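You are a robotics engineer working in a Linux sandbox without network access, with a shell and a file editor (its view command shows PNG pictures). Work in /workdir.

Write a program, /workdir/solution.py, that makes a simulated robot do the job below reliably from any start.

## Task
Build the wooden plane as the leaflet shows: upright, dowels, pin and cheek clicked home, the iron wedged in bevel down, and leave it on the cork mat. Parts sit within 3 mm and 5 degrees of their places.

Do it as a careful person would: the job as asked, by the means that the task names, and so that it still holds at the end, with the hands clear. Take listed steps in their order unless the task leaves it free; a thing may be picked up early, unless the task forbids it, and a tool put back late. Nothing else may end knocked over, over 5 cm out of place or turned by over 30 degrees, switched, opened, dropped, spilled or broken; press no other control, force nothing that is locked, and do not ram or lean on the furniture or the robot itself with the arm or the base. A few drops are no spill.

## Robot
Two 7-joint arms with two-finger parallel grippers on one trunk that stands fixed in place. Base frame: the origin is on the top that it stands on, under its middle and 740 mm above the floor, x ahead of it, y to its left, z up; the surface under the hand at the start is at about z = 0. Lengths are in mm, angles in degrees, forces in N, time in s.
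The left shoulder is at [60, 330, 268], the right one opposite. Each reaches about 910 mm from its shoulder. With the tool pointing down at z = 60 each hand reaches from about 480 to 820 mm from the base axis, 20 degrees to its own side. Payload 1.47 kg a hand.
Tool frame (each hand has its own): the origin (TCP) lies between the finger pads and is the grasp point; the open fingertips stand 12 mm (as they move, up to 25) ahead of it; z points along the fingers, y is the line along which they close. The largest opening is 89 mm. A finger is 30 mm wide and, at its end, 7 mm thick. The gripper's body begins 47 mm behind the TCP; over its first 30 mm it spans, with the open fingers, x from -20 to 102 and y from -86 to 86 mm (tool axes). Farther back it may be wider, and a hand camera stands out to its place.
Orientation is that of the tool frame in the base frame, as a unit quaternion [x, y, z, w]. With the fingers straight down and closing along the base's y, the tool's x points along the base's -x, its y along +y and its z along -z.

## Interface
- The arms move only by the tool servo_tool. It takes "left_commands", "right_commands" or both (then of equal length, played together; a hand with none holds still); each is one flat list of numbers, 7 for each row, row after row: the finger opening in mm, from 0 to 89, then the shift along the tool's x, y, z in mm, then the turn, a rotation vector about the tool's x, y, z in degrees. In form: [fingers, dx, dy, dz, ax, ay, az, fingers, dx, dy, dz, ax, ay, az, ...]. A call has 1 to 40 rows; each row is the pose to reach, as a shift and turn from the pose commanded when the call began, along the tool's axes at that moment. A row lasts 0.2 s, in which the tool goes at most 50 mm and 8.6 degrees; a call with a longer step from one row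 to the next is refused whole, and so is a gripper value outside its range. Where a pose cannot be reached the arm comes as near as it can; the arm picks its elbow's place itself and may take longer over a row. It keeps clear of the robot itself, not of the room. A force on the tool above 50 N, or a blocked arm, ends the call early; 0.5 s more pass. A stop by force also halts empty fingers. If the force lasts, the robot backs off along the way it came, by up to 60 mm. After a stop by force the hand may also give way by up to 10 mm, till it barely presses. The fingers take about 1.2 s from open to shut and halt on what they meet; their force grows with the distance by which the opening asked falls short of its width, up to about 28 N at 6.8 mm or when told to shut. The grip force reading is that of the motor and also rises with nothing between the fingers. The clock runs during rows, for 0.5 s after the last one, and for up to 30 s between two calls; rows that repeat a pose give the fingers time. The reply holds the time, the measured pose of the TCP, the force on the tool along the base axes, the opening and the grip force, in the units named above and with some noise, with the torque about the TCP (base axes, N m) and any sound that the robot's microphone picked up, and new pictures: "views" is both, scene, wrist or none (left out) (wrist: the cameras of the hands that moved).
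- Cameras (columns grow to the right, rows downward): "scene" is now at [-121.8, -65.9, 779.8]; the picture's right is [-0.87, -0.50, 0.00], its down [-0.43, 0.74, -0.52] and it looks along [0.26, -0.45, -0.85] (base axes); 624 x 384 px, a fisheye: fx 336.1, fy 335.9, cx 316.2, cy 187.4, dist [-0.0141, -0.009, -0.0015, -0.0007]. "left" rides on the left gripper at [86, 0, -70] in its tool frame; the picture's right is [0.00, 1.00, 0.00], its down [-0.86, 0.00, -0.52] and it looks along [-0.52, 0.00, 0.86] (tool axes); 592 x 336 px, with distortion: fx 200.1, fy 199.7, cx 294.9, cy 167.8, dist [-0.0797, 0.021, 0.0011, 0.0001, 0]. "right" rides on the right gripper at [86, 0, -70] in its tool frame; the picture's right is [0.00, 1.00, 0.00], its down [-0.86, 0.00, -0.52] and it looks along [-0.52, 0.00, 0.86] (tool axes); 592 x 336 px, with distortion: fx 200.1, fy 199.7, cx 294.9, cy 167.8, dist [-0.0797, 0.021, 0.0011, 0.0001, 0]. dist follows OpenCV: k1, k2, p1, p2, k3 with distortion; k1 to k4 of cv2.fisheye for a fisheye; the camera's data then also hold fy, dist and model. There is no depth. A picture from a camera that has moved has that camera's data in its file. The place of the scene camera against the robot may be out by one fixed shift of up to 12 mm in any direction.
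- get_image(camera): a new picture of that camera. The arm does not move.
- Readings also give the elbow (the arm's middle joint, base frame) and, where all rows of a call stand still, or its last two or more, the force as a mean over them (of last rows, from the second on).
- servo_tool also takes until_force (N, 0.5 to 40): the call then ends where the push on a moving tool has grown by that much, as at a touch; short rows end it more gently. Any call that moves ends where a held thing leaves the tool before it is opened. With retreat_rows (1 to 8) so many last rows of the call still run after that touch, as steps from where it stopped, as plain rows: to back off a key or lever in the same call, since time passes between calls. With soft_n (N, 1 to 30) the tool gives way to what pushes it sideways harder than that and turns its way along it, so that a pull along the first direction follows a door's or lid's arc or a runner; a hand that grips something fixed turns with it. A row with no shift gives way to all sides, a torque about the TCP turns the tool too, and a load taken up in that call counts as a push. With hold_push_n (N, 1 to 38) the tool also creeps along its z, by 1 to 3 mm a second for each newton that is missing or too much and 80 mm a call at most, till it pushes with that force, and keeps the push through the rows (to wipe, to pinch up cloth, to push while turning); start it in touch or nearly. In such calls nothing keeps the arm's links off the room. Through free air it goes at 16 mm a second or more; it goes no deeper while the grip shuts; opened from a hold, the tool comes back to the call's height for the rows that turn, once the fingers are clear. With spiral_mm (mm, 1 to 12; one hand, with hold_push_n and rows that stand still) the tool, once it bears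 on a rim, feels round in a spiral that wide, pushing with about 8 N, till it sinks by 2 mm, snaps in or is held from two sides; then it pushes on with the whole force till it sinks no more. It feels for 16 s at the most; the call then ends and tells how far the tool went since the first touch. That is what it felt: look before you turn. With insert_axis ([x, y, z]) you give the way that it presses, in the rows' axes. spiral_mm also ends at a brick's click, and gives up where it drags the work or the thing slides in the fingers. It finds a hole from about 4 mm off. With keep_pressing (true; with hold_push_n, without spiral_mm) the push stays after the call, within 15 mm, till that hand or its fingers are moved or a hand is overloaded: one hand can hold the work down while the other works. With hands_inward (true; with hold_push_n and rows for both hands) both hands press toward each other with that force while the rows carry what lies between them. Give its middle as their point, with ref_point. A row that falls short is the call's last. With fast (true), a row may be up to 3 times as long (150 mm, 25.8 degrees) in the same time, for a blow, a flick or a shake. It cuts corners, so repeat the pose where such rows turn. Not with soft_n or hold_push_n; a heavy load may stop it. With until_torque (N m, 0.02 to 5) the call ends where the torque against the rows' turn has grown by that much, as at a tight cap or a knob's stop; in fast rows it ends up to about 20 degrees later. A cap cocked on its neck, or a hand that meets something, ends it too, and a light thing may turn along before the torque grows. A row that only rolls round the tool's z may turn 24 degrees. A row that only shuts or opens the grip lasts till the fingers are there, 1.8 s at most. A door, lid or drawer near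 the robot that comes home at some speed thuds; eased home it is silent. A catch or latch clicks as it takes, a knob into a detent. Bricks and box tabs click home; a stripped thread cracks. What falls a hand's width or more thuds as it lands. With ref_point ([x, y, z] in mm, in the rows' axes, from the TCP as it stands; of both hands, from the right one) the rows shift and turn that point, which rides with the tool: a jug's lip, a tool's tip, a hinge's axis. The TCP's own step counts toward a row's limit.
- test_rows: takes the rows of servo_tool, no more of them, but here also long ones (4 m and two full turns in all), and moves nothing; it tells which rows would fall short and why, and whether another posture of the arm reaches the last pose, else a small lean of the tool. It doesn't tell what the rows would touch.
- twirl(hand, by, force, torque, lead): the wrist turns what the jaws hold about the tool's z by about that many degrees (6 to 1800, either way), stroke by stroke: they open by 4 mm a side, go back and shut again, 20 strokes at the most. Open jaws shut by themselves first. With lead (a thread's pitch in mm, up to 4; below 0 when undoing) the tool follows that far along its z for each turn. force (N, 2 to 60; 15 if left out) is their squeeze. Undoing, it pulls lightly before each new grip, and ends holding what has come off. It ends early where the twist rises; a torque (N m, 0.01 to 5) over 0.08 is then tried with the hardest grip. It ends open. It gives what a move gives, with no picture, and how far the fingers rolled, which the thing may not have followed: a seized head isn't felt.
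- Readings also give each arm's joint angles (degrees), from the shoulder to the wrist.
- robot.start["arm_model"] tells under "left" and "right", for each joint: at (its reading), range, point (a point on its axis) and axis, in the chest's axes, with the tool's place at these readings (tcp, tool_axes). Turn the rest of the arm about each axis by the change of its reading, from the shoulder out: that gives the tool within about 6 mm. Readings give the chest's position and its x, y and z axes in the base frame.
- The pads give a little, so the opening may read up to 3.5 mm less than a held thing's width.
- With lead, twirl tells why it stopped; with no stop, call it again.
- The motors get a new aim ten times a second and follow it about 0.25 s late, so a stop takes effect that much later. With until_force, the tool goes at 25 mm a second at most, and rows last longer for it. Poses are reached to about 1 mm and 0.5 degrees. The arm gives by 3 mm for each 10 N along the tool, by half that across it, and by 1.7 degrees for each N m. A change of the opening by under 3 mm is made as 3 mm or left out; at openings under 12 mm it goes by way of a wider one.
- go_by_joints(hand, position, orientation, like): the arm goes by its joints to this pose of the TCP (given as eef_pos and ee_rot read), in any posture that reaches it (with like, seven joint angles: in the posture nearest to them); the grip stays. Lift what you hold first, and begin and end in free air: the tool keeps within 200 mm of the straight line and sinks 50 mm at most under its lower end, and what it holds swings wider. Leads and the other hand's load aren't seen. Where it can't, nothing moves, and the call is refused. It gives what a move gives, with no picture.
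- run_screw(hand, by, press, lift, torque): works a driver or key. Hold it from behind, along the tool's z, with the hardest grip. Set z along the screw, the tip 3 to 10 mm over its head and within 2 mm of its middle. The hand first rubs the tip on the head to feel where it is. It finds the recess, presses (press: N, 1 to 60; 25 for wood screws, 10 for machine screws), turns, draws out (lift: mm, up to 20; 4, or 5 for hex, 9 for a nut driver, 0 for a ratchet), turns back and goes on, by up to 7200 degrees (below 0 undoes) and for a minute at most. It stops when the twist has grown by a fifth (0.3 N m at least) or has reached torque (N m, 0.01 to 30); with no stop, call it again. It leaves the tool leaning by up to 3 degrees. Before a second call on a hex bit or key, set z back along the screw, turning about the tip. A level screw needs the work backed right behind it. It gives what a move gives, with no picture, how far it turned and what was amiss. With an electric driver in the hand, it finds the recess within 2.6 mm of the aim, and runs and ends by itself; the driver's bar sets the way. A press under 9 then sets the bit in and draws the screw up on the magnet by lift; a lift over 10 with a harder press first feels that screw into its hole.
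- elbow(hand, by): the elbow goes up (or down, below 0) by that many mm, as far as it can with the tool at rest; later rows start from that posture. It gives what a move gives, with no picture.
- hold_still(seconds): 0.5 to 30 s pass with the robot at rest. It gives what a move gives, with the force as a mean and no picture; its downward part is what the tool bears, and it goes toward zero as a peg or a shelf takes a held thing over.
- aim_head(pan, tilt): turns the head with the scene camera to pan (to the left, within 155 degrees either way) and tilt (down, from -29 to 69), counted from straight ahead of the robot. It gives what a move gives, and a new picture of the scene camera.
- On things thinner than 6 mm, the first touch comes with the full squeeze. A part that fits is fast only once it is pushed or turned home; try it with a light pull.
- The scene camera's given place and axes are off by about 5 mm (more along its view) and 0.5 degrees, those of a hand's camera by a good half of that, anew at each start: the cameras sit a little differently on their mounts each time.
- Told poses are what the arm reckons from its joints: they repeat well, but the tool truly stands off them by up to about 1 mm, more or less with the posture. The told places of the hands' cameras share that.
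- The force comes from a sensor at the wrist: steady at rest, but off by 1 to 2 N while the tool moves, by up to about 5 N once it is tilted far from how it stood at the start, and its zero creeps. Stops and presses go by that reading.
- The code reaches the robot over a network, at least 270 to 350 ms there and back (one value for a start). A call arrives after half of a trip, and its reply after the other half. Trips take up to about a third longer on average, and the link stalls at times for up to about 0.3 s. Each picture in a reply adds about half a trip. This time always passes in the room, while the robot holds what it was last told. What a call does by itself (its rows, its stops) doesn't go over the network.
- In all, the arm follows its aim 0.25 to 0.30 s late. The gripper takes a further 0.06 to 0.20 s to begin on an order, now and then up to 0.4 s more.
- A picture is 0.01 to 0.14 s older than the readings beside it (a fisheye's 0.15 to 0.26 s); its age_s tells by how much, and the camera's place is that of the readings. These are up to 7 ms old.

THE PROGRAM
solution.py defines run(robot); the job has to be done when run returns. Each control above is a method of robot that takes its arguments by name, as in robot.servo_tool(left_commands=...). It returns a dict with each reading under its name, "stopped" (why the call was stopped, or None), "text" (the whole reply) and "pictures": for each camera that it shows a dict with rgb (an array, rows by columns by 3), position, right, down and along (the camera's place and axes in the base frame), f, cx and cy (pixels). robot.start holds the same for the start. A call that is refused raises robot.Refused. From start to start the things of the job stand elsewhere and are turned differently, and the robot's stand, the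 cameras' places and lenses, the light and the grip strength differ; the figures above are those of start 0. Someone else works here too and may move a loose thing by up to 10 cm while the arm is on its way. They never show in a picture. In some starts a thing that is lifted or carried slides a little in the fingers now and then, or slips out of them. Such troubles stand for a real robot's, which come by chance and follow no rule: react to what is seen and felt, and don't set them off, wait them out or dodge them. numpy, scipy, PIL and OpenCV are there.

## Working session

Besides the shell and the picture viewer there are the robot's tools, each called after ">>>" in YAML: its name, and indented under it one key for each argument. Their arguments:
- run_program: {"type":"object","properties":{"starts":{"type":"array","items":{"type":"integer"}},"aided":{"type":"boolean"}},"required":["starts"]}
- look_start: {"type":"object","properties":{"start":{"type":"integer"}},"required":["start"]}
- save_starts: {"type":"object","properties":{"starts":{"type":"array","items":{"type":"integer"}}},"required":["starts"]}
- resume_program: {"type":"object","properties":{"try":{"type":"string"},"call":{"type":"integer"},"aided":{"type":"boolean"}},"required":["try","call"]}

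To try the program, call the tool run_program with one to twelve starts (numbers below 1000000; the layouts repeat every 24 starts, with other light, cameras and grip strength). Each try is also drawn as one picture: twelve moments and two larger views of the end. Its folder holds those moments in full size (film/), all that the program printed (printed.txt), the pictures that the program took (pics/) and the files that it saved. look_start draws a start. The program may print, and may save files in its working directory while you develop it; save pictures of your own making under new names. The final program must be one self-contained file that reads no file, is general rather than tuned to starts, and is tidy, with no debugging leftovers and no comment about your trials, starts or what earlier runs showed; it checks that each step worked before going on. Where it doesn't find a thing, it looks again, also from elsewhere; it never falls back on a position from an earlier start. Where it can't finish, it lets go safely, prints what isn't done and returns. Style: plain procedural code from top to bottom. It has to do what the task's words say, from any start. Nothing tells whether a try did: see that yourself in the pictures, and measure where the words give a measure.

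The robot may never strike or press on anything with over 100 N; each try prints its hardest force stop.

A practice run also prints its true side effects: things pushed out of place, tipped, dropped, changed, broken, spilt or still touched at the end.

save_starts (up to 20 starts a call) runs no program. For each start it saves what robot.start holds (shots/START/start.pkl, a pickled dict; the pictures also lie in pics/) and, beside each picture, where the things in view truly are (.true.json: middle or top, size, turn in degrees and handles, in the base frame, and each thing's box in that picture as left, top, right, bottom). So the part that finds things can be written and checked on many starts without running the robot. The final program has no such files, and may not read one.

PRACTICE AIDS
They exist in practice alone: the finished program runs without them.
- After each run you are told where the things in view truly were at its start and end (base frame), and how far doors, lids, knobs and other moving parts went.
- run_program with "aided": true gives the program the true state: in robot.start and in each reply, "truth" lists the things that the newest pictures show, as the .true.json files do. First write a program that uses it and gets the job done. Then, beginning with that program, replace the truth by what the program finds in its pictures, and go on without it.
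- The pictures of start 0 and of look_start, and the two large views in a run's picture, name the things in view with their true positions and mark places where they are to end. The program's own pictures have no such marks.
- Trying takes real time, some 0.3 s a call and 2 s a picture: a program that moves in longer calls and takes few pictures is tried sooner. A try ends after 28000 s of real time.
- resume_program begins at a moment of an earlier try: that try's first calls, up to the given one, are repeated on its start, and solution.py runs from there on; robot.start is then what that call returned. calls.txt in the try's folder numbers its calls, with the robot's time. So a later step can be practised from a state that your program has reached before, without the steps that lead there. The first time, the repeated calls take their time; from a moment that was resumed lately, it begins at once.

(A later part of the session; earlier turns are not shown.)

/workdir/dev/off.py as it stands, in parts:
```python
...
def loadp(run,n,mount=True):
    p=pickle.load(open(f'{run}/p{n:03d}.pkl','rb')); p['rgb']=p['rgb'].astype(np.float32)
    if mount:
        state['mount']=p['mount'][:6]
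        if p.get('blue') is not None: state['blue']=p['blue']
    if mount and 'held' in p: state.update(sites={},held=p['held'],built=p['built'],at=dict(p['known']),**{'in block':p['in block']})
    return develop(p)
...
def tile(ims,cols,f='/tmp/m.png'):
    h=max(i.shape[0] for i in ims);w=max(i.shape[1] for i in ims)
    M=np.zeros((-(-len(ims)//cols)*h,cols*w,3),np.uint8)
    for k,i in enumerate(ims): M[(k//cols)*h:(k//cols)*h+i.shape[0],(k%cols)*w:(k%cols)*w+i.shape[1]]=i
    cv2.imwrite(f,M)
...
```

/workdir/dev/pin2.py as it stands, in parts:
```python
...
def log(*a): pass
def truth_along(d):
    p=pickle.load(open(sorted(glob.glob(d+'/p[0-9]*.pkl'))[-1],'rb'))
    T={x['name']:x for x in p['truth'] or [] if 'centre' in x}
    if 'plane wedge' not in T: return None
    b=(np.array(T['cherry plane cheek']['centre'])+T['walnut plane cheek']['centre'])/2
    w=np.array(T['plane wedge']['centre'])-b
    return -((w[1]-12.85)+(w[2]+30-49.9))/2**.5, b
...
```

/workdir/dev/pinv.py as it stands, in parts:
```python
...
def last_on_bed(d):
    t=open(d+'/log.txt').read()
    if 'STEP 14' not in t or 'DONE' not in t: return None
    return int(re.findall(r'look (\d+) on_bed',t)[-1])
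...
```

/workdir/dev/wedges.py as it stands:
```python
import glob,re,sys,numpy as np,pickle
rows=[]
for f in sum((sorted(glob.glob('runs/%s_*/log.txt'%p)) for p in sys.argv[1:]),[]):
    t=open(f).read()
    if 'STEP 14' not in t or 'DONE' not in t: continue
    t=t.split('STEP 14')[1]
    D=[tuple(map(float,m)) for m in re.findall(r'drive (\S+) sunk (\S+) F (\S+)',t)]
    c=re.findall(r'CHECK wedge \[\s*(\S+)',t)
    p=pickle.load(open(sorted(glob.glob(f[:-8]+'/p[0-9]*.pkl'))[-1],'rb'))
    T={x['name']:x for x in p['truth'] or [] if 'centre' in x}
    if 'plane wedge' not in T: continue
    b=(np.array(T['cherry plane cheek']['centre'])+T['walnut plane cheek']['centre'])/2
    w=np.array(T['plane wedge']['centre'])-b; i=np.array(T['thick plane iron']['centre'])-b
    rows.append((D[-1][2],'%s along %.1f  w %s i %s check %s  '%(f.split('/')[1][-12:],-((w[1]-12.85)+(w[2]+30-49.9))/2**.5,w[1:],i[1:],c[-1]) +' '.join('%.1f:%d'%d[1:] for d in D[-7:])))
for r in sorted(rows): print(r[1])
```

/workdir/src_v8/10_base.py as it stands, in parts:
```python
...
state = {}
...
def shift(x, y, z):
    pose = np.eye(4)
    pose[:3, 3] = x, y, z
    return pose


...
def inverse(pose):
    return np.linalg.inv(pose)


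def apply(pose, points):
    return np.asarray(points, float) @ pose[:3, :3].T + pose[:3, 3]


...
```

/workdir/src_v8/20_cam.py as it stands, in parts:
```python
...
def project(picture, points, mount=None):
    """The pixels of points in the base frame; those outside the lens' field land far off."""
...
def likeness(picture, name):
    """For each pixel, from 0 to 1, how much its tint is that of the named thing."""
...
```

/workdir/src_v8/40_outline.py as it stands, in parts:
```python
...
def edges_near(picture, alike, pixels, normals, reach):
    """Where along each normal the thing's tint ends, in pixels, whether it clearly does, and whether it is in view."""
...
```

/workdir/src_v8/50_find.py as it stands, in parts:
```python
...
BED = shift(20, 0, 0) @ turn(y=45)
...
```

>>> run_program:
  starts: [227,229,234,186,142,210,205,168,218,230,225,231]
  aided: true

```text
start 227: the program ran to its end; ended at 861 s after 436 calls; force stops 0; side effects: none; picture: runs/066_start227/film.png
truly, at the start (base frame, mm): cork mat top [165.0, -330.0, 4.0], turned -90.0 degrees; cherry plane cheek middle [186.0, -331.0, 9.0], turned -88.0 degrees; heel block middle [166.0, -93.0, 20.0], turned -108.0 degrees; toe block middle [74.0, -80.0, 20.0], turned -77.0 degrees; thick plane iron middle [261.0, -550.0, 18.0], turned -87.0 degrees; plane wedge middle [191.0, -554.0, 21.0], turned -87.0 degrees; plane dowel middle [305.0, -45.0, 36.0], turned -94.0 degrees; plane dowel middle [303.0, -79.0, 36.0], turned -94.0 degrees; plane dowel middle [298.0, -147.0, 36.0], turned -94.0 degrees; plane dowel middle [296.0, -181.0, 36.0], turned -94.0 degrees; brass cross pin middle [301.0, -113.0, 36.0], turned -94.0 degrees; walnut plane cheek middle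 [57.0, -589.0, 5.0], turned -71.0 degrees; ribbed rest middle [226.0, -552.0, 8.0], turned -87.0 degrees; dowel block middle [301.0, -113.0, 12.0], turned -94.0 degrees; wooden plane leaflet middle [475.0, -302.0, 133.0], turned -98.0 degrees; raised panel middle [225.0, 108.0, 9.0], turned -90.0 degrees
truly, at the end (base frame, mm): cork mat top [165.0, -330.0, 4.0], turned -90.0 degrees; cherry plane cheek middle [276.0, -334.0, 30.0], turned -90.0 degrees; heel block middle [251.0, -296.0, 30.0], turned -90.0 degrees; toe block middle [252.0, -395.0, 30.0], turned -90.0 degrees; thick plane iron middle [251.0, -314.0, 47.0], turned -90.0 degrees; plane wedge middle [251.0, -321.0, 50.0], turned -90.0 degrees; plane dowel middle [250.0, -262.0, 28.0], turned -90.0 degrees; plane dowel middle [250.0, -308.0, 20.0], turned -90.0 degrees; plane dowel middle [250.0, -388.0, 18.0], turned -90.0 degrees; plane dowel middle [250.0, -410.0, 34.0], turned -90.0 degrees; brass cross pin middle [250.0, -341.0, 39.0], turned -90.0 degrees; walnut plane cheek middle [227.0, -334.0, 30.0], turned -90.0 degrees; wooden plane leaflet middle [475.0, -302.0, 133.0], turned -98.0 degrees; dowel block middle [299.0, -113.0, 12.0], turned -94.0 degrees; ribbed rest middle [226.0, -552.0, 8.0], turned -87.0 degrees; panelled door leaflet middle [479.0, 420.0, 133.0], turned -90.0 degrees

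start 229: the program ran to its end; ended at 728 s after 386 calls; force stops 0; side effects: none; picture: runs/066_start229/film.png
truly, at the start (base frame, mm): cork mat top [165.0, -330.0, 4.0], turned -90.0 degrees; cherry plane cheek middle [201.0, -338.0, 9.0], turned -90.0 degrees; heel block middle [191.0, -128.0, 20.0], turned -91.0 degrees; toe block middle [88.0, -105.0, 20.0], turned -75.0 degrees; thick plane iron middle [277.0, -573.0, 18.0], turned -111.0 degrees; plane dowel middle [263.0, -23.0, 36.0], turned -84.0 degrees; plane dowel middle [266.0, -57.0, 36.0], turned -84.0 degrees; plane dowel middle [273.0, -125.0, 36.0], turned -84.0 degrees; plane dowel middle [276.0, -158.0, 36.0], turned -84.0 degrees; brass cross pin middle [270.0, -91.0, 36.0], turned -84.0 degrees; walnut plane cheek middle [4.0, -565.0, 5.0], turned -102.0 degrees; wooden plane leaflet middle [475.0, -253.0, 133.0], turned -90.0 degrees; dowel block middle [270.0, -91.0, 12.0], turned -84.0 degrees; ribbed rest middle [245.0, -561.0, 8.0], turned -111.0 degrees; raised panel middle [225.0, 108.0, 9.0], turned -90.0 degrees; raised panel middle [225.0, 200.0, 9.0], turned -90.0 degrees
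truly, at the end (base frame, mm): cork mat top [165.0, -330.0, 4.0], turned -90.0 degrees; cherry plane cheek middle [277.0, -335.0, 30.0], turned -90.0 degrees; heel block middle [252.0, -298.0, 30.0], turned -90.0 degrees; toe block middle [253.0, -397.0, 30.0], turned -90.0 degrees; thick plane iron middle [252.0, -315.0, 47.0], turned -90.0 degrees; plane wedge middle [252.0, -323.0, 50.0], turned -90.0 degrees; plane dowel middle [250.0, -263.0, 28.0], turned -90.0 degrees; plane dowel middle [251.0, -309.0, 20.0], turned -90.0 degrees; plane dowel middle [251.0, -389.0, 18.0], turned -90.0 degrees; plane dowel middle [251.0, -411.0, 34.0], turned -90.0 degrees; brass cross pin middle [251.0, -342.0, 39.0], turned -90.0 degrees; walnut plane cheek middle [228.0, -336.0, 30.0], turned -90.0 degrees; wooden plane leaflet middle [475.0, -253.0, 133.0], turned -90.0 degrees; ribbed rest middle [245.0, -561.0, 8.0], turned -111.0 degrees; dowel block middle [270.0, -91.0, 12.0], turned -84.0 degrees; panelled door leaflet middle [479.0, 420.0, 133.0], turned -90.0 degrees

start 234: the program ran to its end; ended at 843 s after 421 calls; force stops 0; side effects: none; picture: runs/066_start234/film.png
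truly, at the start (base frame, mm): cork mat top [165.0, -330.0, 4.0], turned -90.0 degrees; cherry plane cheek middle [217.0, -320.0, 9.0], turned -86.0 degrees; heel block middle [145.0, -77.0, 20.0], turned -97.0 degrees; toe block middle [4.0, -153.0, 20.0], turned -106.0 degrees; thick plane iron middle [266.0, -576.0, 18.0], turned -67.0 degrees; plane wedge middle [202.0, -604.0, 21.0], turned -67.0 degrees; plane dowel middle [238.0, -40.0, 36.0], turned -83.0 degrees; plane dowel middle [242.0, -74.0, 36.0], turned -83.0 degrees; plane dowel middle [250.0, -141.0, 36.0], turned -83.0 degrees; plane dowel middle [255.0, -175.0, 36.0], turned -83.0 degrees; brass cross pin middle [246.0, -107.0, 36.0], turned -83.0 degrees; walnut plane cheek middle [64.0, -616.0, 5.0], turned -72.0 degrees; wooden plane leaflet middle [476.0, -197.0, 133.0], turned -87.0 degrees; dowel block middle [246.0, -107.0, 12.0], turned -83.0 degrees; ribbed rest middle [234.0, -590.0, 8.0], turned -67.0 degrees; raised panel middle [225.0, 108.0, 9.0], turned -90.0 degrees
truly, at the end (base frame, mm): cork mat top [165.0, -330.0, 4.0], turned -90.0 degrees; cherry plane cheek middle [281.0, -337.0, 31.0], turned -91.0 degrees; heel block middle [257.0, -298.0, 30.0], turned -92.0 degrees; toe block middle [255.0, -397.0, 30.0], turned -91.0 degrees; thick plane iron middle [258.0, -316.0, 47.0], turned -92.0 degrees; plane wedge middle [257.0, -325.0, 48.0], turned -91.0 degrees; plane dowel middle [257.0, -264.0, 28.0], turned -92.0 degrees; plane dowel middle [256.0, -310.0, 21.0], turned -92.0 degrees; plane dowel middle [254.0, -390.0, 19.0], turned -91.0 degrees; plane dowel middle [253.0, -412.0, 35.0], turned 89.0 degrees; brass cross pin middle [255.0, -343.0, 40.0], turned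 -91.0 degrees; walnut plane cheek middle [232.0, -336.0, 31.0], turned -91.0 degrees; wooden plane leaflet middle [476.0, -197.0, 133.0], turned -87.0 degrees; dowel block middle [245.0, -108.0, 12.0], turned -83.0 degrees; ribbed rest middle [234.0, -590.0, 8.0], turned -67.0 degrees; panelled door leaflet middle [479.0, 420.0, 133.0], turned -90.0 degrees

start 186: the program ran to its end; ended at 783 s after 393 calls; force stops 0; side effects: none; picture: runs/066_start186/film.png
truly, at the start (base frame, mm): cork mat top [165.0, -330.0, 4.0], turned -90.0 degrees; cherry plane cheek middle [217.0, -320.0, 9.0], turned -86.0 degrees; heel block middle [145.0, -77.0, 20.0], turned -97.0 degrees; toe block middle [4.0, -153.0, 20.0], turned -106.0 degrees; thick plane iron middle [266.0, -576.0, 18.0], turned -67.0 degrees; plane wedge middle [202.0, -604.0, 21.0], turned -67.0 degrees; plane dowel middle [238.0, -40.0, 36.0], turned -83.0 degrees; plane dowel middle [242.0, -74.0, 36.0], turned -83.0 degrees; plane dowel middle [250.0, -141.0, 36.0], turned -83.0 degrees; plane dowel middle [255.0, -175.0, 36.0], turned -83.0 degrees; brass cross pin middle [246.0, -107.0, 36.0], turned -83.0 degrees; walnut plane cheek middle [64.0, -616.0, 5.0], turned -72.0 degrees; wooden plane leaflet middle [476.0, -197.0, 133.0], turned -87.0 degrees; dowel block middle [246.0, -107.0, 12.0], turned -83.0 degrees; ribbed rest middle [234.0, -590.0, 8.0], turned -67.0 degrees; raised panel middle [225.0, 108.0, 9.0], turned -90.0 degrees
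truly, at the end (base frame, mm): cork mat top [165.0, -330.0, 4.0], turned -90.0 degrees; cherry plane cheek middle [278.0, -333.0, 30.0], turned -90.0 degrees; heel block middle [254.0, -294.0, 30.0], turned -91.0 degrees; toe block middle [253.0, -393.0, 30.0], turned -90.0 degrees; thick plane iron middle [255.0, -312.0, 46.0], turned -91.0 degrees; plane wedge middle [255.0, -320.0, 49.0], turned -91.0 degrees; plane dowel middle [252.0, -260.0, 28.0], turned -91.0 degrees; plane dowel middle [252.0, -306.0, 20.0], turned -91.0 degrees; plane dowel middle [252.0, -386.0, 18.0], turned -90.0 degrees; plane dowel middle [251.0, -408.0, 34.0], turned 90.0 degrees; brass cross pin middle [252.0, -339.0, 39.0], turned -90.0 degrees; walnut plane cheek middle [229.0, -332.0, 31.0], turned -90.0 degrees; wooden plane leaflet middle [476.0, -197.0, 133.0], turned -87.0 degrees; dowel block middle [247.0, -107.0, 12.0], turned -82.0 degrees; ribbed rest middle [234.0, -590.0, 8.0], turned -67.0 degrees; panelled door leaflet middle [479.0, 420.0, 133.0], turned -90.0 degrees

start 142: the program ran to its end; ended at 910 s after 453 calls; force stops 0; side effects: none; picture: runs/066_start142/film.png
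truly, at the start (base frame, mm): cork mat top [165.0, -330.0, 4.0], turned -90.0 degrees; cherry plane cheek middle [187.0, -323.0, 9.0], turned -98.0 degrees; heel block middle [150.0, -118.0, 20.0], turned -75.0 degrees; toe block middle [20.0, -103.0, 20.0], turned -91.0 degrees; thick plane iron middle [231.0, -547.0, 18.0], turned -92.0 degrees; plane wedge middle [161.0, -545.0, 21.0], turned -92.0 degrees; plane dowel middle [258.0, -44.0, 36.0], turned -90.0 degrees; plane dowel middle [258.0, -78.0, 36.0], turned -90.0 degrees; plane dowel middle [259.0, -146.0, 36.0], turned -90.0 degrees; plane dowel middle [259.0, -180.0, 36.0], turned -90.0 degrees; brass cross pin middle [258.0, -112.0, 36.0], turned -90.0 degrees; walnut plane cheek middle [41.0, -612.0, 5.0], turned -85.0 degrees; wooden plane leaflet middle [451.0, -292.0, 133.0], turned -96.0 degrees; ribbed rest middle [196.0, -546.0, 8.0], turned -92.0 degrees; dowel block middle [258.0, -112.0, 12.0], turned -90.0 degrees; raised panel middle [225.0, 108.0, 9.0], turned -90.0 degrees
truly, at the end (base frame, mm): cork mat top [165.0, -330.0, 4.0], turned -90.0 degrees; cherry plane cheek middle [278.0, -332.0, 31.0], turned -90.0 degrees; heel block middle [254.0, -294.0, 30.0], turned -90.0 degrees; toe block middle [253.0, -393.0, 31.0], turned -90.0 degrees; thick plane iron middle [254.0, -313.0, 46.0], turned -90.0 degrees; plane wedge middle [254.0, -320.0, 50.0], turned -91.0 degrees; brass cross pin middle [252.0, -339.0, 40.0], turned -90.0 degrees; walnut plane cheek middle [229.0, -332.0, 31.0], turned -90.0 degrees; wooden plane leaflet middle [451.0, -292.0, 133.0], turned -96.0 degrees; dowel block middle [259.0, -112.0, 12.0], turned -89.0 degrees; ribbed rest middle [196.0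, -546.0, 8.0], turned -92.0 degrees; panelled door leaflet middle [479.0, 420.0, 133.0], turned -90.0 degrees; raised panel middle [225.0, 200.0, 9.0], turned -90.0 degrees; raised panel middle [225.0, 108.0, 9.0], turned -90.0 degrees

start 210: the program ran to its end; ended at 772 s after 393 calls; force stops 0; side effects: none; picture: runs/066_start210/film.png
truly, at the start (base frame, mm): cork mat top [165.0, -330.0, 4.0], turned -90.0 degrees; cherry plane cheek middle [217.0, -320.0, 9.0], turned -86.0 degrees; heel block middle [145.0, -77.0, 20.0], turned -97.0 degrees; toe block middle [4.0, -153.0, 20.0], turned -106.0 degrees; thick plane iron middle [266.0, -576.0, 18.0], turned -67.0 degrees; plane wedge middle [202.0, -604.0, 21.0], turned -67.0 degrees; plane dowel middle [242.0, -74.0, 36.0], turned -83.0 degrees; plane dowel middle [250.0, -141.0, 36.0], turned -83.0 degrees; plane dowel middle [255.0, -175.0, 36.0], turned -83.0 degrees; brass cross pin middle [246.0, -107.0, 36.0], turned -83.0 degrees; walnut plane cheek middle [64.0, -616.0, 5.0], turned -72.0 degrees; wooden plane leaflet middle [476.0, -197.0, 133.0], turned -87.0 degrees; dowel block middle [246.0, -107.0, 12.0], turned -83.0 degrees; raised panel middle [225.0, 108.0, 9.0], turned -90.0 degrees; ribbed rest middle [234.0, -590.0, 8.0], turned -67.0 degrees; raised panel middle [225.0, 200.0, 9.0], turned -90.0 degrees
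truly, at the end (base frame, mm): cork mat top [165.0, -330.0, 4.0], turned -90.0 degrees; cherry plane cheek middle [279.0, -333.0, 30.0], turned -90.0 degrees; heel block middle [254.0, -295.0, 30.0], turned -90.0 degrees; toe block middle [254.0, -394.0, 30.0], turned -90.0 degrees; thick plane iron middle [254.0, -313.0, 47.0], turned -90.0 degrees; plane wedge middle [255.0, -320.0, 50.0], turned -90.0 degrees; brass cross pin middle [253.0, -340.0, 39.0], turned -90.0 degrees; walnut plane cheek middle [230.0, -333.0, 30.0], turned -90.0 degrees; wooden plane leaflet middle [476.0, -197.0, 133.0], turned -87.0 degrees; dowel block middle [249.0, -107.0, 12.0], turned -83.0 degrees; ribbed rest middle [234.0, -590.0, 8.0], turned -67.0 degrees; panelled door leaflet middle [479.0, 420.0, 133.0], turned -90.0 degrees; raised panel middle [225.0, 200.0, 9.0], turned -90.0 degrees; raised panel middle [225.0, 108.0, 9.0], turned -90.0 degrees

start 205: the program ran to its end; ended at 1022 s after 498 calls; force stops 0; side effects: none; picture: runs/066_start205/film.png
truly, at the start (base frame, mm): cork mat top [165.0, -330.0, 4.0], turned -90.0 degrees; cherry plane cheek middle [201.0, -338.0, 9.0], turned -90.0 degrees; heel block middle [191.0, -128.0, 20.0], turned -91.0 degrees; toe block middle [88.0, -105.0, 20.0], turned -75.0 degrees; thick plane iron middle [277.0, -573.0, 18.0], turned -111.0 degrees; plane wedge middle [212.0, -548.0, 21.0], turned -111.0 degrees; plane dowel middle [263.0, -23.0, 36.0], turned -84.0 degrees; plane dowel middle [266.0, -57.0, 36.0], turned -84.0 degrees; plane dowel middle [273.0, -125.0, 36.0], turned -84.0 degrees; plane dowel middle [276.0, -158.0, 36.0], turned -84.0 degrees; brass cross pin middle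 [270.0, -91.0, 36.0], turned -84.0 degrees; walnut plane cheek middle [4.0, -565.0, 5.0], turned -102.0 degrees; wooden plane leaflet middle [475.0, -253.0, 133.0], turned -90.0 degrees; dowel block middle [270.0, -91.0, 12.0], turned -84.0 degrees; raised panel middle [225.0, 108.0, 9.0], turned -90.0 degrees; ribbed rest middle [245.0, -561.0, 8.0], turned -111.0 degrees
truly, at the end (base frame, mm): cork mat top [165.0, -330.0, 4.0], turned -90.0 degrees; cherry plane cheek middle [278.0, -333.0, 30.0], turned -90.0 degrees; heel block middle [253.0, -295.0, 30.0], turned -90.0 degrees; toe block middle [253.0, -395.0, 30.0], turned -90.0 degrees; thick plane iron middle [254.0, -313.0, 47.0], turned -90.0 degrees; plane wedge middle [254.0, -321.0, 49.0], turned -90.0 degrees; plane dowel middle [252.0, -261.0, 28.0], turned -90.0 degrees; plane dowel middle [252.0, -307.0, 20.0], turned -90.0 degrees; plane dowel middle [252.0, -387.0, 18.0], turned -90.0 degrees; plane dowel middle [252.0, -409.0, 34.0], turned -90.0 degrees; brass cross pin middle [252.0, -340.0, 39.0], turned -90.0 degrees; walnut plane cheek middle [229.0, -334.0, 30.0], turned -90.0 degrees; wooden plane leaflet middle [475.0, -253.0, 133.0], turned -90.0 degrees; dowel block middle [270.0, -92.0, 12.0], turned -84.0 degrees; ribbed rest middle [245.0, -561.0, 8.0], turned -111.0 degrees; panelled door leaflet middle [479.0, 420.0, 133.0], turned -90.0 degrees

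start 168: the program ran to its end; ended at 765 s after 404 calls; force stops 0; side effects: none; picture: runs/066_start168/film.png
truly, at the start (base frame, mm): cork mat top [165.0, -330.0, 4.0], turned -90.0 degrees; cherry plane cheek middle [193.0, -329.0, 9.0], turned -100.0 degrees; heel block middle [172.0, -112.0, 20.0], turned -115.0 degrees; toe block middle [80.0, -119.0, 20.0], turned -89.0 degrees; thick plane iron middle [243.0, -558.0, 18.0], turned -104.0 degrees; plane wedge middle [175.0, -542.0, 21.0], turned -104.0 degrees; plane dowel middle [280.0, -76.0, 36.0], turned -89.0 degrees; plane dowel middle [281.0, -144.0, 36.0], turned -89.0 degrees; plane dowel middle [281.0, -178.0, 36.0], turned -89.0 degrees; brass cross pin middle [280.0, -110.0, 36.0], turned -89.0 degrees; walnut plane cheek middle [22.0, -527.0, 5.0], turned -72.0 degrees; wooden plane leaflet middle [440.0, -332.0, 133.0], turned -97.0 degrees; dowel block middle [280.0, -110.0, 12.0], turned -89.0 degrees; ribbed rest middle [209.0, -550.0, 8.0], turned -104.0 degrees; raised panel middle [225.0, 108.0, 9.0], turned -90.0 degrees
truly, at the end (base frame, mm): cork mat top [165.0, -330.0, 4.0], turned -90.0 degrees; cherry plane cheek middle [276.0, -334.0, 30.0], turned -90.0 degrees; heel block middle [251.0, -296.0, 30.0], turned -90.0 degrees; toe block middle [251.0, -395.0, 30.0], turned -90.0 degrees; thick plane iron middle [251.0, -313.0, 47.0], turned -90.0 degrees; plane wedge middle [251.0, -321.0, 50.0], turned -90.0 degrees; brass cross pin middle [250.0, -340.0, 39.0], turned -90.0 degrees; walnut plane cheek middle [227.0, -334.0, 30.0], turned -90.0 degrees; wooden plane leaflet middle [440.0, -332.0, 133.0], turned -97.0 degrees; dowel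 block middle [285.0, -111.0, 12.0], turned -89.0 degrees; ribbed rest middle [209.0, -550.0, 8.0], turned -104.0 degrees; panelled door leaflet middle [479.0, 420.0, 133.0], turned -90.0 degrees; raised panel middle [225.0, 200.0, 9.0], turned -90.0 degrees; raised panel middle [225.0, 108.0, 9.0], turned -90.0 degrees

start 218: the program ran to its end; ended at 772 s after 375 calls; force stops 0; side effects: none; picture: runs/066_start218/film.png
truly, at the start (base frame, mm): cork mat top [165.0, -330.0, 4.0], turned -90.0 degrees; cherry plane cheek middle [210.0, -329.0, 9.0], turned -94.0 degrees; heel block middle [191.0, -115.0, 20.0], turned -82.0 degrees; toe block middle [53.0, -147.0, 20.0], turned -92.0 degrees; thick plane iron middle [255.0, -586.0, 18.0], turned -90.0 degrees; plane wedge middle [185.0, -586.0, 21.0], turned -90.0 degrees; plane dowel middle [284.0, -59.0, 36.0], turned -97.0 degrees; plane dowel middle [275.0, -127.0, 36.0], turned -97.0 degrees; plane dowel middle [270.0, -160.0, 36.0], turned -97.0 degrees; brass cross pin middle [279.0, -93.0, 36.0], turned -97.0 degrees; walnut plane cheek middle [73.0, -600.0, 5.0], turned -80.0 degrees; ribbed rest middle [220.0, -586.0, 8.0], turned -90.0 degrees; dowel block middle [279.0, -93.0, 12.0], turned -97.0 degrees; wooden plane leaflet middle [508.0, -321.0, 133.0], turned -94.0 degrees; raised panel middle [225.0, 108.0, 9.0], turned -90.0 degrees; raised panel middle [225.0, 200.0, 9.0], turned -90.0 degrees
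truly, at the end (base frame, mm): cork mat top [165.0, -330.0, 4.0], turned -90.0 degrees; cherry plane cheek middle [277.0, -336.0, 30.0], turned -90.0 degrees; heel block middle [252.0, -298.0, 30.0], turned -90.0 degrees; toe block middle [252.0, -397.0, 30.0], turned -90.0 degrees; thick plane iron middle [252.0, -316.0, 47.0], turned -90.0 degrees; plane wedge middle [253.0, -323.0, 50.0], turned -90.0 degrees; brass cross pin middle [251.0, -343.0, 39.0], turned -90.0 degrees; walnut plane cheek middle [228.0, -336.0, 30.0], turned -90.0 degrees; wooden plane leaflet middle [508.0, -321.0, 133.0], turned -94.0 degrees; dowel block middle [280.0, -93.0, 12.0], turned -98.0 degrees; ribbed rest middle [220.0, -586.0, 8.0], turned -90.0 degrees; panelled door leaflet middle [479.0, 420.0, 133.0], turned -90.0 degrees; raised panel middle [225.0, 200.0, 9.0], turned -90.0 degrees; raised panel middle [225.0, 108.0, 9.0], turned -90.0 degrees

start 230: the program ran to its end; ended at 744 s after 378 calls; force stops 0; side effects: none; picture: runs/066_start230/film.png
truly, at the start (base frame, mm): cork mat top [165.0, -330.0, 4.0], turned -90.0 degrees; cherry plane cheek middle [187.0, -329.0, 9.0], turned -98.0 degrees; heel block middle [166.0, -74.0, 20.0], turned -69.0 degrees; toe block middle [31.0, -143.0, 20.0], turned -113.0 degrees; thick plane iron middle [219.0, -569.0, 18.0], turned -86.0 degrees; plane wedge middle [149.0, -574.0, 21.0], turned -86.0 degrees; plane dowel middle [253.0, -39.0, 36.0], turned -73.0 degrees; plane dowel middle [263.0, -71.0, 36.0], turned -73.0 degrees; plane dowel middle [283.0, -136.0, 36.0], turned -73.0 degrees; plane dowel middle [293.0, -169.0, 36.0], turned -73.0 degrees; brass cross pin middle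 [273.0, -104.0, 36.0], turned -73.0 degrees; walnut plane cheek middle [38.0, -569.0, 5.0], turned -100.0 degrees; ribbed rest middle [184.0, -571.0, 8.0], turned -86.0 degrees; wooden plane leaflet middle [448.0, -228.0, 133.0], turned -88.0 degrees; dowel block middle [273.0, -104.0, 12.0], turned -73.0 degrees; raised panel middle [225.0, 108.0, 9.0], turned -90.0 degrees
truly, at the end (base frame, mm): cork mat top [165.0, -330.0, 4.0], turned -90.0 degrees; cherry plane cheek middle [278.0, -336.0, 30.0], turned -91.0 degrees; heel block middle [254.0, -297.0, 30.0], turned -91.0 degrees; toe block middle [253.0, -397.0, 30.0], turned -91.0 degrees; thick plane iron middle [255.0, -315.0, 47.0], turned -91.0 degrees; plane wedge middle [255.0, -323.0, 49.0], turned -90.0 degrees; brass cross pin middle [252.0, -342.0, 39.0], turned -91.0 degrees; walnut plane cheek middle [229.0, -335.0, 30.0], turned -91.0 degrees; wooden plane leaflet middle [448.0, -228.0, 133.0], turned -88.0 degrees; dowel block middle [273.0, -104.0, 12.0], turned -73.0 degrees; ribbed rest middle [184.0, -571.0, 8.0], turned -86.0 degrees; panelled door leaflet middle [479.0, 420.0, 133.0], turned -90.0 degrees; raised panel middle [225.0, 200.0, 9.0], turned -90.0 degrees; raised panel middle [225.0, 108.0, 9.0], turned -90.0 degrees

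start 225: the program ran to its end; ended at 781 s after 398 calls; force stops 0; side effects: none; picture: runs/066_start225/film.png
truly, at the start (base frame, mm): cork mat top [165.0, -330.0, 4.0], turned -90.0 degrees; cherry plane cheek middle [168.0, -338.0, 9.0], turned -98.0 degrees; heel block middle [171.0, -124.0, 20.0], turned -88.0 degrees; toe block middle [45.0, -143.0, 20.0], turned -98.0 degrees; thick plane iron middle [234.0, -553.0, 18.0], turned -94.0 degrees; plane wedge middle [164.0, -548.0, 21.0], turned -94.0 degrees; plane dowel middle [303.0, -40.0, 36.0], turned -105.0 degrees; plane dowel middle [294.0, -73.0, 36.0], turned -105.0 degrees; plane dowel middle [277.0, -139.0, 36.0], turned -105.0 degrees; plane dowel middle [268.0, -172.0, 36.0], turned -105.0 degrees; brass cross pin middle [285.0, -106.0, 36.0], turned -105.0 degrees; walnut plane cheek middle [24.0, -581.0, 5.0], turned -75.0 degrees; ribbed rest middle [199.0, -550.0, 8.0], turned -94.0 degrees; dowel block middle [285.0, -106.0, 12.0], turned -105.0 degrees; raised panel middle [225.0, 108.0, 9.0], turned -90.0 degrees; wooden plane leaflet middle [464.0, -370.0, 133.0], turned -96.0 degrees
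truly, at the end (base frame, mm): cork mat top [165.0, -330.0, 4.0], turned -90.0 degrees; cherry plane cheek middle [276.0, -333.0, 30.0], turned -90.0 degrees; heel block middle [252.0, -295.0, 30.0], turned -90.0 degrees; toe block middle [251.0, -394.0, 30.0], turned -90.0 degrees; thick plane iron middle [252.0, -313.0, 47.0], turned -90.0 degrees; plane wedge middle [252.0, -320.0, 50.0], turned -90.0 degrees; plane dowel middle [250.0, -261.0, 28.0], turned -90.0 degrees; brass cross pin middle [250.0, -340.0, 39.0], turned -90.0 degrees; walnut plane cheek middle [227.0, -333.0, 30.0], turned -90.0 degrees; wooden plane leaflet middle [464.0, -370.0, 133.0], turned -96.0 degrees; dowel block middle [290.0, -107.0, 12.0], turned -104.0 degrees; ribbed rest middle [199.0, -551.0, 8.0], turned -94.0 degrees; panelled door leaflet middle [479.0, 420.0, 133.0], turned -90.0 degrees; raised panel middle [225.0, 200.0, 9.0], turned -90.0 degrees; raised panel middle [225.0, 108.0, 9.0], turned -90.0 degrees

start 231: the program ran to its end; ended at 1045 s after 558 calls; force stops 0; side effects: none; picture: runs/066_start231/film.png
truly, at the start (base frame, mm): cork mat top [165.0, -330.0, 4.0], turned -90.0 degrees; cherry plane cheek middle [216.0, -337.0, 9.0], turned -91.0 degrees; heel block middle [156.0, -82.0, 20.0], turned -100.0 degrees; toe block middle [48.0, -126.0, 20.0], turned -64.0 degrees; thick plane iron middle [233.0, -602.0, 18.0], turned -119.0 degrees; plane wedge middle [171.0, -568.0, 21.0], turned -119.0 degrees; plane dowel middle [255.0, -1.0, 36.0], turned -90.0 degrees; plane dowel middle [255.0, -35.0, 36.0], turned -90.0 degrees; plane dowel middle [255.0, -103.0, 36.0], turned -90.0 degrees; plane dowel middle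 [255.0, -137.0, 36.0], turned -90.0 degrees; brass cross pin middle [255.0, -69.0, 36.0], turned -90.0 degrees; walnut plane cheek middle [-9.0, -564.0, 5.0], turned -86.0 degrees; ribbed rest middle [202.0, -585.0, 8.0], turned -119.0 degrees; wooden plane leaflet middle [468.0, -262.0, 133.0], turned -87.0 degrees; dowel block middle [255.0, -69.0, 12.0], turned -90.0 degrees; raised panel middle [225.0, 108.0, 9.0], turned -90.0 degrees
truly, at the end (base frame, mm): cork mat top [165.0, -330.0, 4.0], turned -90.0 degrees; cherry plane cheek middle [277.0, -334.0, 30.0], turned -90.0 degrees; heel block middle [252.0, -296.0, 30.0], turned -90.0 degrees; toe block middle [253.0, -395.0, 30.0], turned -90.0 degrees; thick plane iron middle [252.0, -314.0, 47.0], turned -90.0 degrees; plane wedge middle [252.0, -321.0, 50.0], turned -89.0 degrees; brass cross pin middle [251.0, -341.0, 39.0], turned -89.0 degrees; walnut plane cheek middle [228.0, -334.0, 30.0], turned -90.0 degrees; wooden plane leaflet middle [468.0, -262.0, 133.0], turned -87.0 degrees; dowel block middle [257.0, -69.0, 12.0], turned -91.0 degrees; ribbed rest middle [202.0, -585.0, 8.0], turned -119.0 degrees; panelled door leaflet middle [479.0, 420.0, 133.0], turned -90.0 degrees; raised panel middle [225.0, 200.0, 9.0], turned -90.0 degrees; raised panel middle [225.0, 108.0, 9.0], turned -90.0 degrees
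```

```bash
cd /workdir && cat > dev/pin5.py <<'E'
exec(open("/workdir/dev/pin3.py").read().rsplit("if __name__",1)[0])
def drives(d):
    t=open(d+'/log.txt').read().split('STEP 14')[1]
    return [(float(a),float(b),float(c),int(n)) for a,b,c,n in re.findall(r'drive (\S+) sunk (\S+) F (\S+)\n   look (\d+)',t)]
if __name__=='__main__':
    ims=[]
    for d in sorted(glob.glob('runs/066_*')):
        p=loadp(d,drives(d)[-1][3]); body=state['at']['upright']
        print(d,apply(inverse(body),p['told'][:3,3]),apply(inverse(body),p['tool'][:3,3]))
        im=bgr(p,1.5,2); ims.append(im[130:600,440:740])
    tile(ims,6)
E
python dev/pin5.py; python dev/wedges.py 066 | cut -c1-200
```

```text
runs/066_start142 [-29.04  -0.81 191.4 ] [-19.35  -0.37  80.1 ]
runs/066_start168 [-28.19   0.24 190.7 ] [-17.39  -0.22  79.9 ]
runs/066_start186 [-50.59   0.6  191.1 ] [-19.49   0.88  84.  ]
runs/066_start205 [-28.73   0.98 190.9 ] [-17.53   0.28  79.6 ]
runs/066_start210 [-49.67   1.52 191.  ] [-19.07   0.98  83.9 ]
runs/066_start218 [-27.21   1.1  190.6 ] [-16.71   0.5   79.4 ]
runs/066_start225 [-27.22   0.13 190.6 ] [-17.42  -0.06  79.6 ]
runs/066_start227 [-27.52  -0.42 191.  ] [-17.62   0.15  79.8 ]
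runs/066_start229 [-26.8    0.24 190.9 ] [-15.41  -0.11  79.6 ]
runs/066_start230 [-27.86   0.15 191.2 ] [-16.85  -0.3   80.  ]
runs/066_start231 [-29.14   0.09 190.9 ] [-18.64   0.17  79.6 ]
runs/066_start234 [-48.82  -1.03 190.2 ] [-17.82  -0.58  82.7 ]
066_start186 along 1.2  w [12.5 18.5] i [20.5 15.5] check 4.61  -2.8:4 -2.4:3 -1.2:4 -0.4:4 0.6:6 1.0:6 1.6:10
066_start210 along -0.2  w [13. 20.] i [20. 17.] check 4.3  -2.8:3 -1.9:3 -1.5:4 0.1:3 0.9:6 1.2:6 1.7:10
066_start205 along 0.9  w [12.5 19. ] i [20.5 17. ] check 3.41  -1.9:2 -1.4:4 -0.3:4 0.1:7 0.7:7 1.5:9 1.6:11
066_start230 along 0.9  w [12.5 19. ] i [20.5 17. ] check 4.51  -2.5:4 -1.1:4 -0.3:8 -0.0:7 0.8:8 1.4:11 1.6:12
066_start234 along 3.0  w [11.5 17. ] i [20.5 16. ] check 5.66  -2.3:4 -1.0:6 -0.6:7 -0.0:8 0.4:11 1.5:13 2.1:14
066_start142 along 1.2  w [12. 19.] i [19. 15.] check 0.37  -2.2:13 -1.5:13 -0.8:17 -0.5:17 -0.0:17 0.7:20 1.0:26
066_start231 along -0.2  w [13. 20.] i [20. 17.] check 2.6  -0.1:6 0.2:7 0.9:10 1.1:13 1.3:18 1.3:21 1.4:26
066_start227 along -0.2  w [13. 20.] i [20. 17.] check 3.32  -0.2:6 0.3:8 0.5:13 0.6:14 0.7:19 0.7:23 0.8:27
066_start168 along -0.2  w [13. 20.] i [21. 17.] check 3.98  -0.4:8 0.0:10 0.7:11 0.8:16 1.0:19 1.0:20 1.1:28
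066_start218 along -0.2  w [13. 20.] i [20. 17.] check 4.22  -0.2:4 0.6:6 0.8:8 0.9:12 1.0:18 1.0:23 1.1:28
066_start229 along 0.2  w [12.5 20. ] i [20.5 17. ] check 5.59  -0.3:3 0.1:7 0.4:9 0.5:13 0.6:18 0.6:23 0.7:28
066_start225 along -0.2  w [13. 20.] i [20. 17.] check 3.61  -0.0:5 0.4:5 0.6:9 0.7:14 0.8:19 0.8:23 0.9:29
```

View /tmp/m.png

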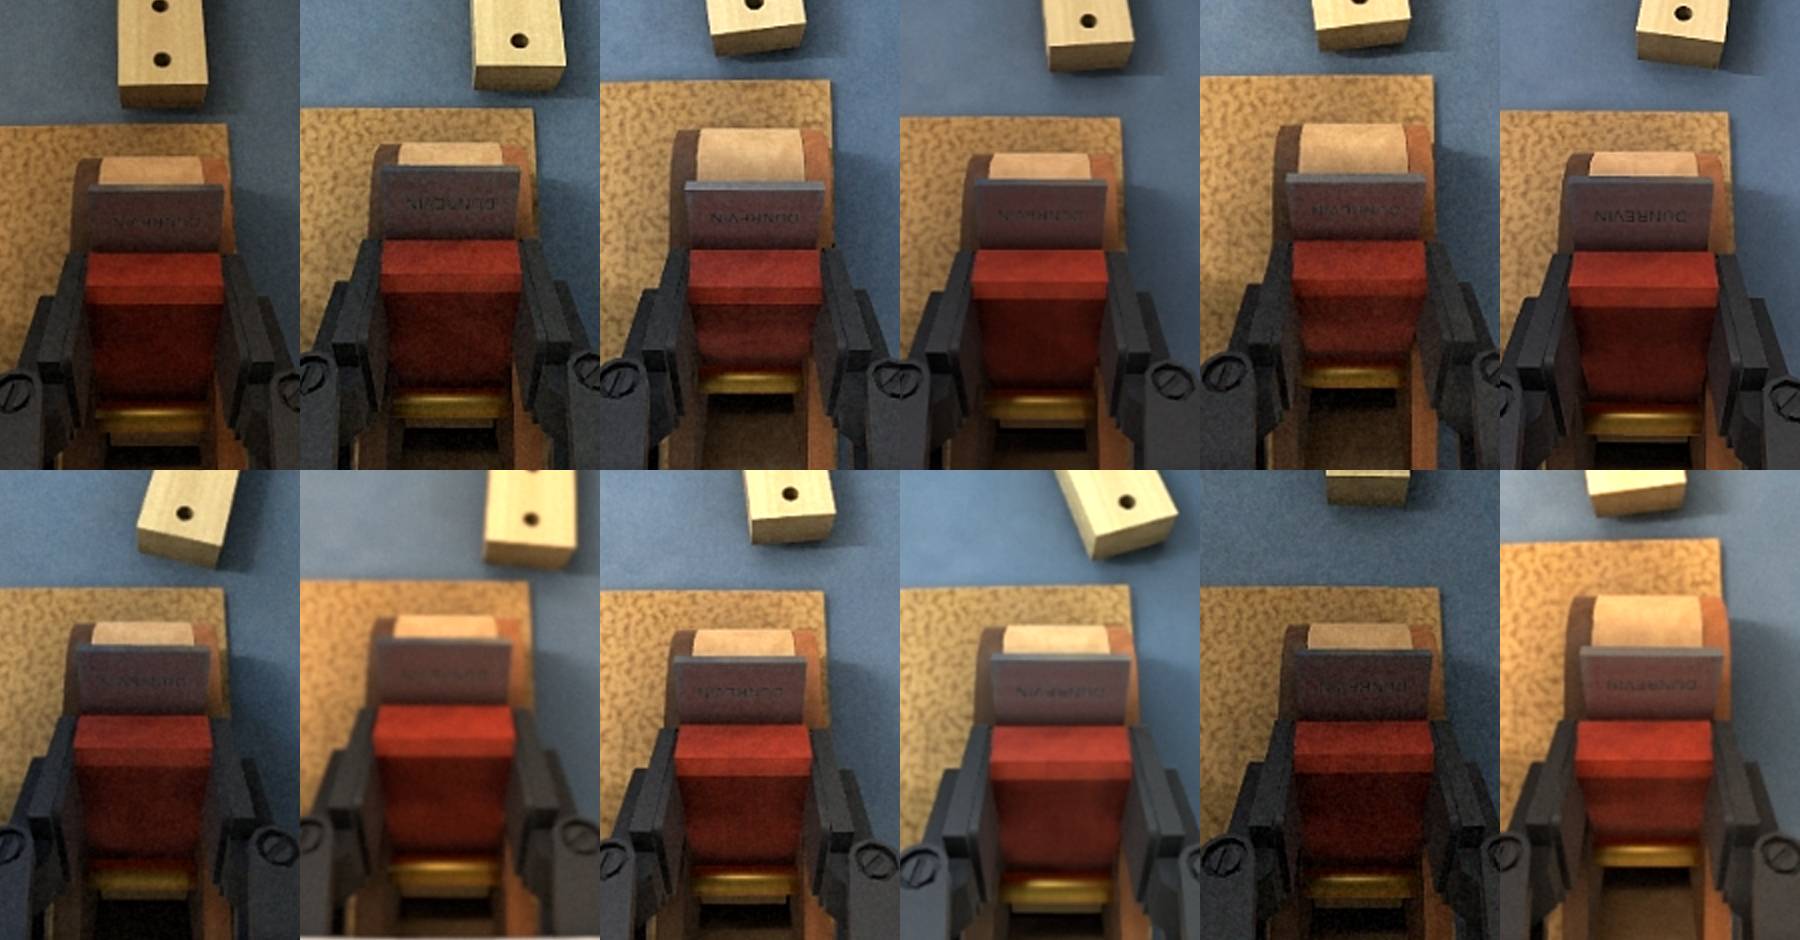

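```bash
cd /workdir && cat > dev/pin6.py <<'E'
exec(open("/workdir/dev/pin5.py").read().rsplit("if __name__",1)[0])
def tint_ends(picture, name, points, outward):
    pixels = project(picture, points)
    steps = project(picture, points + outward) - pixels
    scale = np.linalg.norm(steps, axis=1)
    offsets, good, c = edges_near(picture, likeness(picture, name), pixels, steps / scale[:, None], 14)
    return np.median(offsets / scale), good.mean()
def depth(p,body):
    row=np.array([(0,y,0) for y in range(-10,11,2)],float)
    eye=apply(inverse(body),p['told'][:3,3])-[6.9,0,35]
    reach=5*np.hypot(eye[0],eye[2])/eye[2]
    dx,g=tint_ends(p,'pin',apply(body,row+[6.9+reach,0,35]),body[:3,0])
    bed=body@shift(dx,0,0)@BED@shift(-55.7,0,4)
    a,g2=tint_ends(p,'wedge',apply(bed,row+[-45,0,0]),-bed[:3,0])
    return -a,dx,g,g2
def tr(p):
    T={x['name']:x for x in p['truth'] or [] if 'centre' in x}
    if not all(k in T for k in('plane wedge','cherry plane cheek','walnut plane cheek')): return np.nan,np.nan,np.nan
    b=(np.array(T['cherry plane cheek']['centre'])+T['walnut plane cheek']['centre'])/2
    w=np.array(T['plane wedge']['centre'])-b; i=np.array(T['thick plane iron']['centre'])-b if 'thick plane iron' in T else np.full(3,np.nan)
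    return -((w[1]-12.85)+(w[2]+30-49.9))/2**.5,-((i[1]-20.3)+(i[2]-17))/2**.5,b[2]-30
if __name__=='__main__':
  for d in sorted(sum((glob.glob('runs/%s*'%a) for a in sys.argv[1:]),[])):
    print(d,'end truth %.1f'%truth_along(d)[0])
    out=[]
    for a,sunk,F,n in drives(d):
        if F<4.5: continue
        p=loadp(d,n); m=depth(p,state['at']['upright']); t=tr(p)
        out.append('F%d m%.1f(t%.1f s%.1f dx%.1f%s)'%(F,m[0],t[0],sunk,m[1],'' if min(m[2:])>0.5 else ' g%.1f/%.1f'%m[2:]))
    p=loadp(d,last_on_bed(d)); m=depth(p,state['at']['upright'])
    print('   ',' '.join(out),'| after %.1f dx %.1f'%m[:2])
E
python dev/pin6.py 066
```

```text
runs/066_start142 end truth 1.2
    F12 m-2.8(t-3.7 s-2.7 dx-1.3) F13 m-2.4(t-3.0 s-2.2 dx-1.2) F13 m-1.4(t-2.3 s-1.5 dx-1.1) F17 m-1.1(t-1.2 s-0.8 dx-1.1) F17 m-0.3(t-0.2 s-0.5 dx-0.8) F17 m0.4(t0.5 s-0.0 dx-0.9) F20 m1.0(t1.9 s0.7 dx-0.9) F26 m1.5(t1.2 s1.0 dx-0.9) | after 1.6 dx -1.1
runs/066_start168 end truth -0.2
    F6 m-2.5(t-3.7 s-3.0 dx1.1) F6 m-1.2(t-3.0 s-2.0 dx1.3) F7 m-1.3(t-3.0 s-1.5 dx1.6) F8 m0.1(t-1.6 s-0.4 dx1.8) F10 m0.2(t-0.2 s0.0 dx2.1) F11 m1.4(t0.5 s0.7 dx2.0) F16 m1.4(t0.5 s0.8 dx2.0) F19 m1.7(t1.2 s1.0 dx2.1) F20 m1.9(t1.2 s1.0 dx2.4) F28 m2.1(t1.2 s1.1 dx2.4) | after 1.3 dx 2.3
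runs/066_start186 end truth 1.2
    F6 m1.6(t-0.5 s0.6 dx1.2) F6 m1.8(t-0.2 s1.0 dx1.7) F10 m2.7(t1.2 s1.6 dx1.9) | after 3.1 dx 1.2
runs/066_start205 end truth 0.9
    F4 m0.8(t-1.6 s-0.3 dx0.5) F7 m1.2(t-0.2 s0.1 dx0.8) F7 m1.2(t-0.2 s0.7 dx1.1) F9 m2.3(t1.2 s1.5 dx1.2) F11 m1.9(t1.2 s1.6 dx1.5) | after 2.0 dx 1.3
runs/066_start210 end truth -0.2
    F4 m-1.2(t-3.0 s-1.5 dx1.2) F6 m1.2(t-0.9 s0.9 dx1.6) F6 m1.5(t-0.2 s1.2 dx1.8) F10 m1.9(t0.5 s1.7 dx2.1) | after 3.0 dx 1.0
runs/066_start218 end truth -0.2
    F4 m-0.1(t-1.6 s-0.2 dx2.2) F6 m0.8(t-0.2 s0.6 dx2.5) F8 m1.3(t-0.2 s0.8 dx2.3) F12 m1.5(t-0.9 s0.9 dx2.2) F18 m1.7(t-0.2 s1.0 dx2.4) F23 m1.6(t-0.2 s1.0 dx2.7) F28 m1.3(t-0.2 s1.1 dx2.9) | after 1.1 dx 2.8
runs/066_start225 end truth -0.2
    F4 m-1.2(t-2.3 s-1.4 dx1.6) F5 m0.0(t-1.6 s-0.0 dx2.0) F5 m0.4(t-0.9 s0.4 dx2.3) F9 m0.9(t-0.2 s0.6 dx2.2) F14 m1.3(t-0.2 s0.7 dx2.2) F19 m1.2(t-0.2 s0.8 dx2.5) F23 m1.6(t-0.2 s0.8 dx2.2) F29 m1.9(t-0.2 s0.9 dx1.9) | after 0.9 dx 2.5
runs/066_start227 end truth -0.2
    F6 m-1.2(t-1.2 s-0.2 dx2.3) F8 m-0.8(t-0.9 s0.3 dx3.0) F13 m0.1(t-0.9 s0.5 dx2.4) F14 m-0.0(t-0.9 s0.6 dx2.7) F19 m0.1(t-0.2 s0.7 dx2.8) F23 m-0.0(t-0.2 s0.7 dx3.0) F27 m0.3(t-0.2 s0.8 dx2.5) | after 0.0 dx 3.0
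runs/066_start229 end truth 0.2
    F7 m0.6(t-0.2 s0.1 dx2.4) F9 m0.9(t-0.2 s0.4 dx2.8) F13 m1.4(t-0.5 s0.5 dx2.5) F18 m1.3(t-0.5 s0.6 dx2.6) F23 m1.3(t-0.5 s0.6 dx2.8) F28 m1.3(t0.2 s0.7 dx2.8) | after 0.9 dx 4.0
runs/066_start230 end truth 0.9
    F4 m-3.1(t-4.8 s-3.3 dx0.6) F4 m-2.7(t-3.7 s-2.5 dx1.6) F4 m-1.3(t-2.7 s-1.1 dx1.7) F8 m-0.4(t-1.2 s-0.3 dx1.8) F7 m0.1(t-0.5 s-0.0 dx2.1) F8 m0.7(t0.2 s0.8 dx2.4) F11 m1.4(t0.9 s1.4 dx2.4) F12 m2.0(t0.9 s1.6 dx2.4) | after 1.3 dx 2.8
runs/066_start231 end truth -0.2
    F4 m-2.6(t-3.7 s-3.2 dx0.3) F4 m-1.6(t-3.0 s-1.6 dx-0.0) F4 m-0.9(t-1.9 s-0.7 dx0.6) F6 m-0.4(t-1.2 s-0.1 dx0.7) F7 m0.7(t-0.5 s0.2 dx0.4) F10 m1.3(t0.2 s0.9 dx0.5) F13 m1.4(t0.2 s1.1 dx0.6) F18 m1.5(t0.5 s1.3 dx0.7) F21 m1.5(t0.5 s1.3 dx0.8) F26 m1.6(t0.5 s1.4 dx0.7) | after 1.9 dx 0.7
runs/066_start234 end truth 3.0
    F6 m0.6(t-1.2 s-1.0 dx1.1) F7 m1.0(t-0.5 s-0.6 dx1.3) F8 m1.9(t-0.2 s-0.0 dx1.7) F11 m2.7(t1.2 s0.4 dx1.4) F13 m3.4(t1.2 s1.5 dx1.7) F14 m3.7(t2.7 s2.1 dx2.0) | after 4.6 dx 0.7
```

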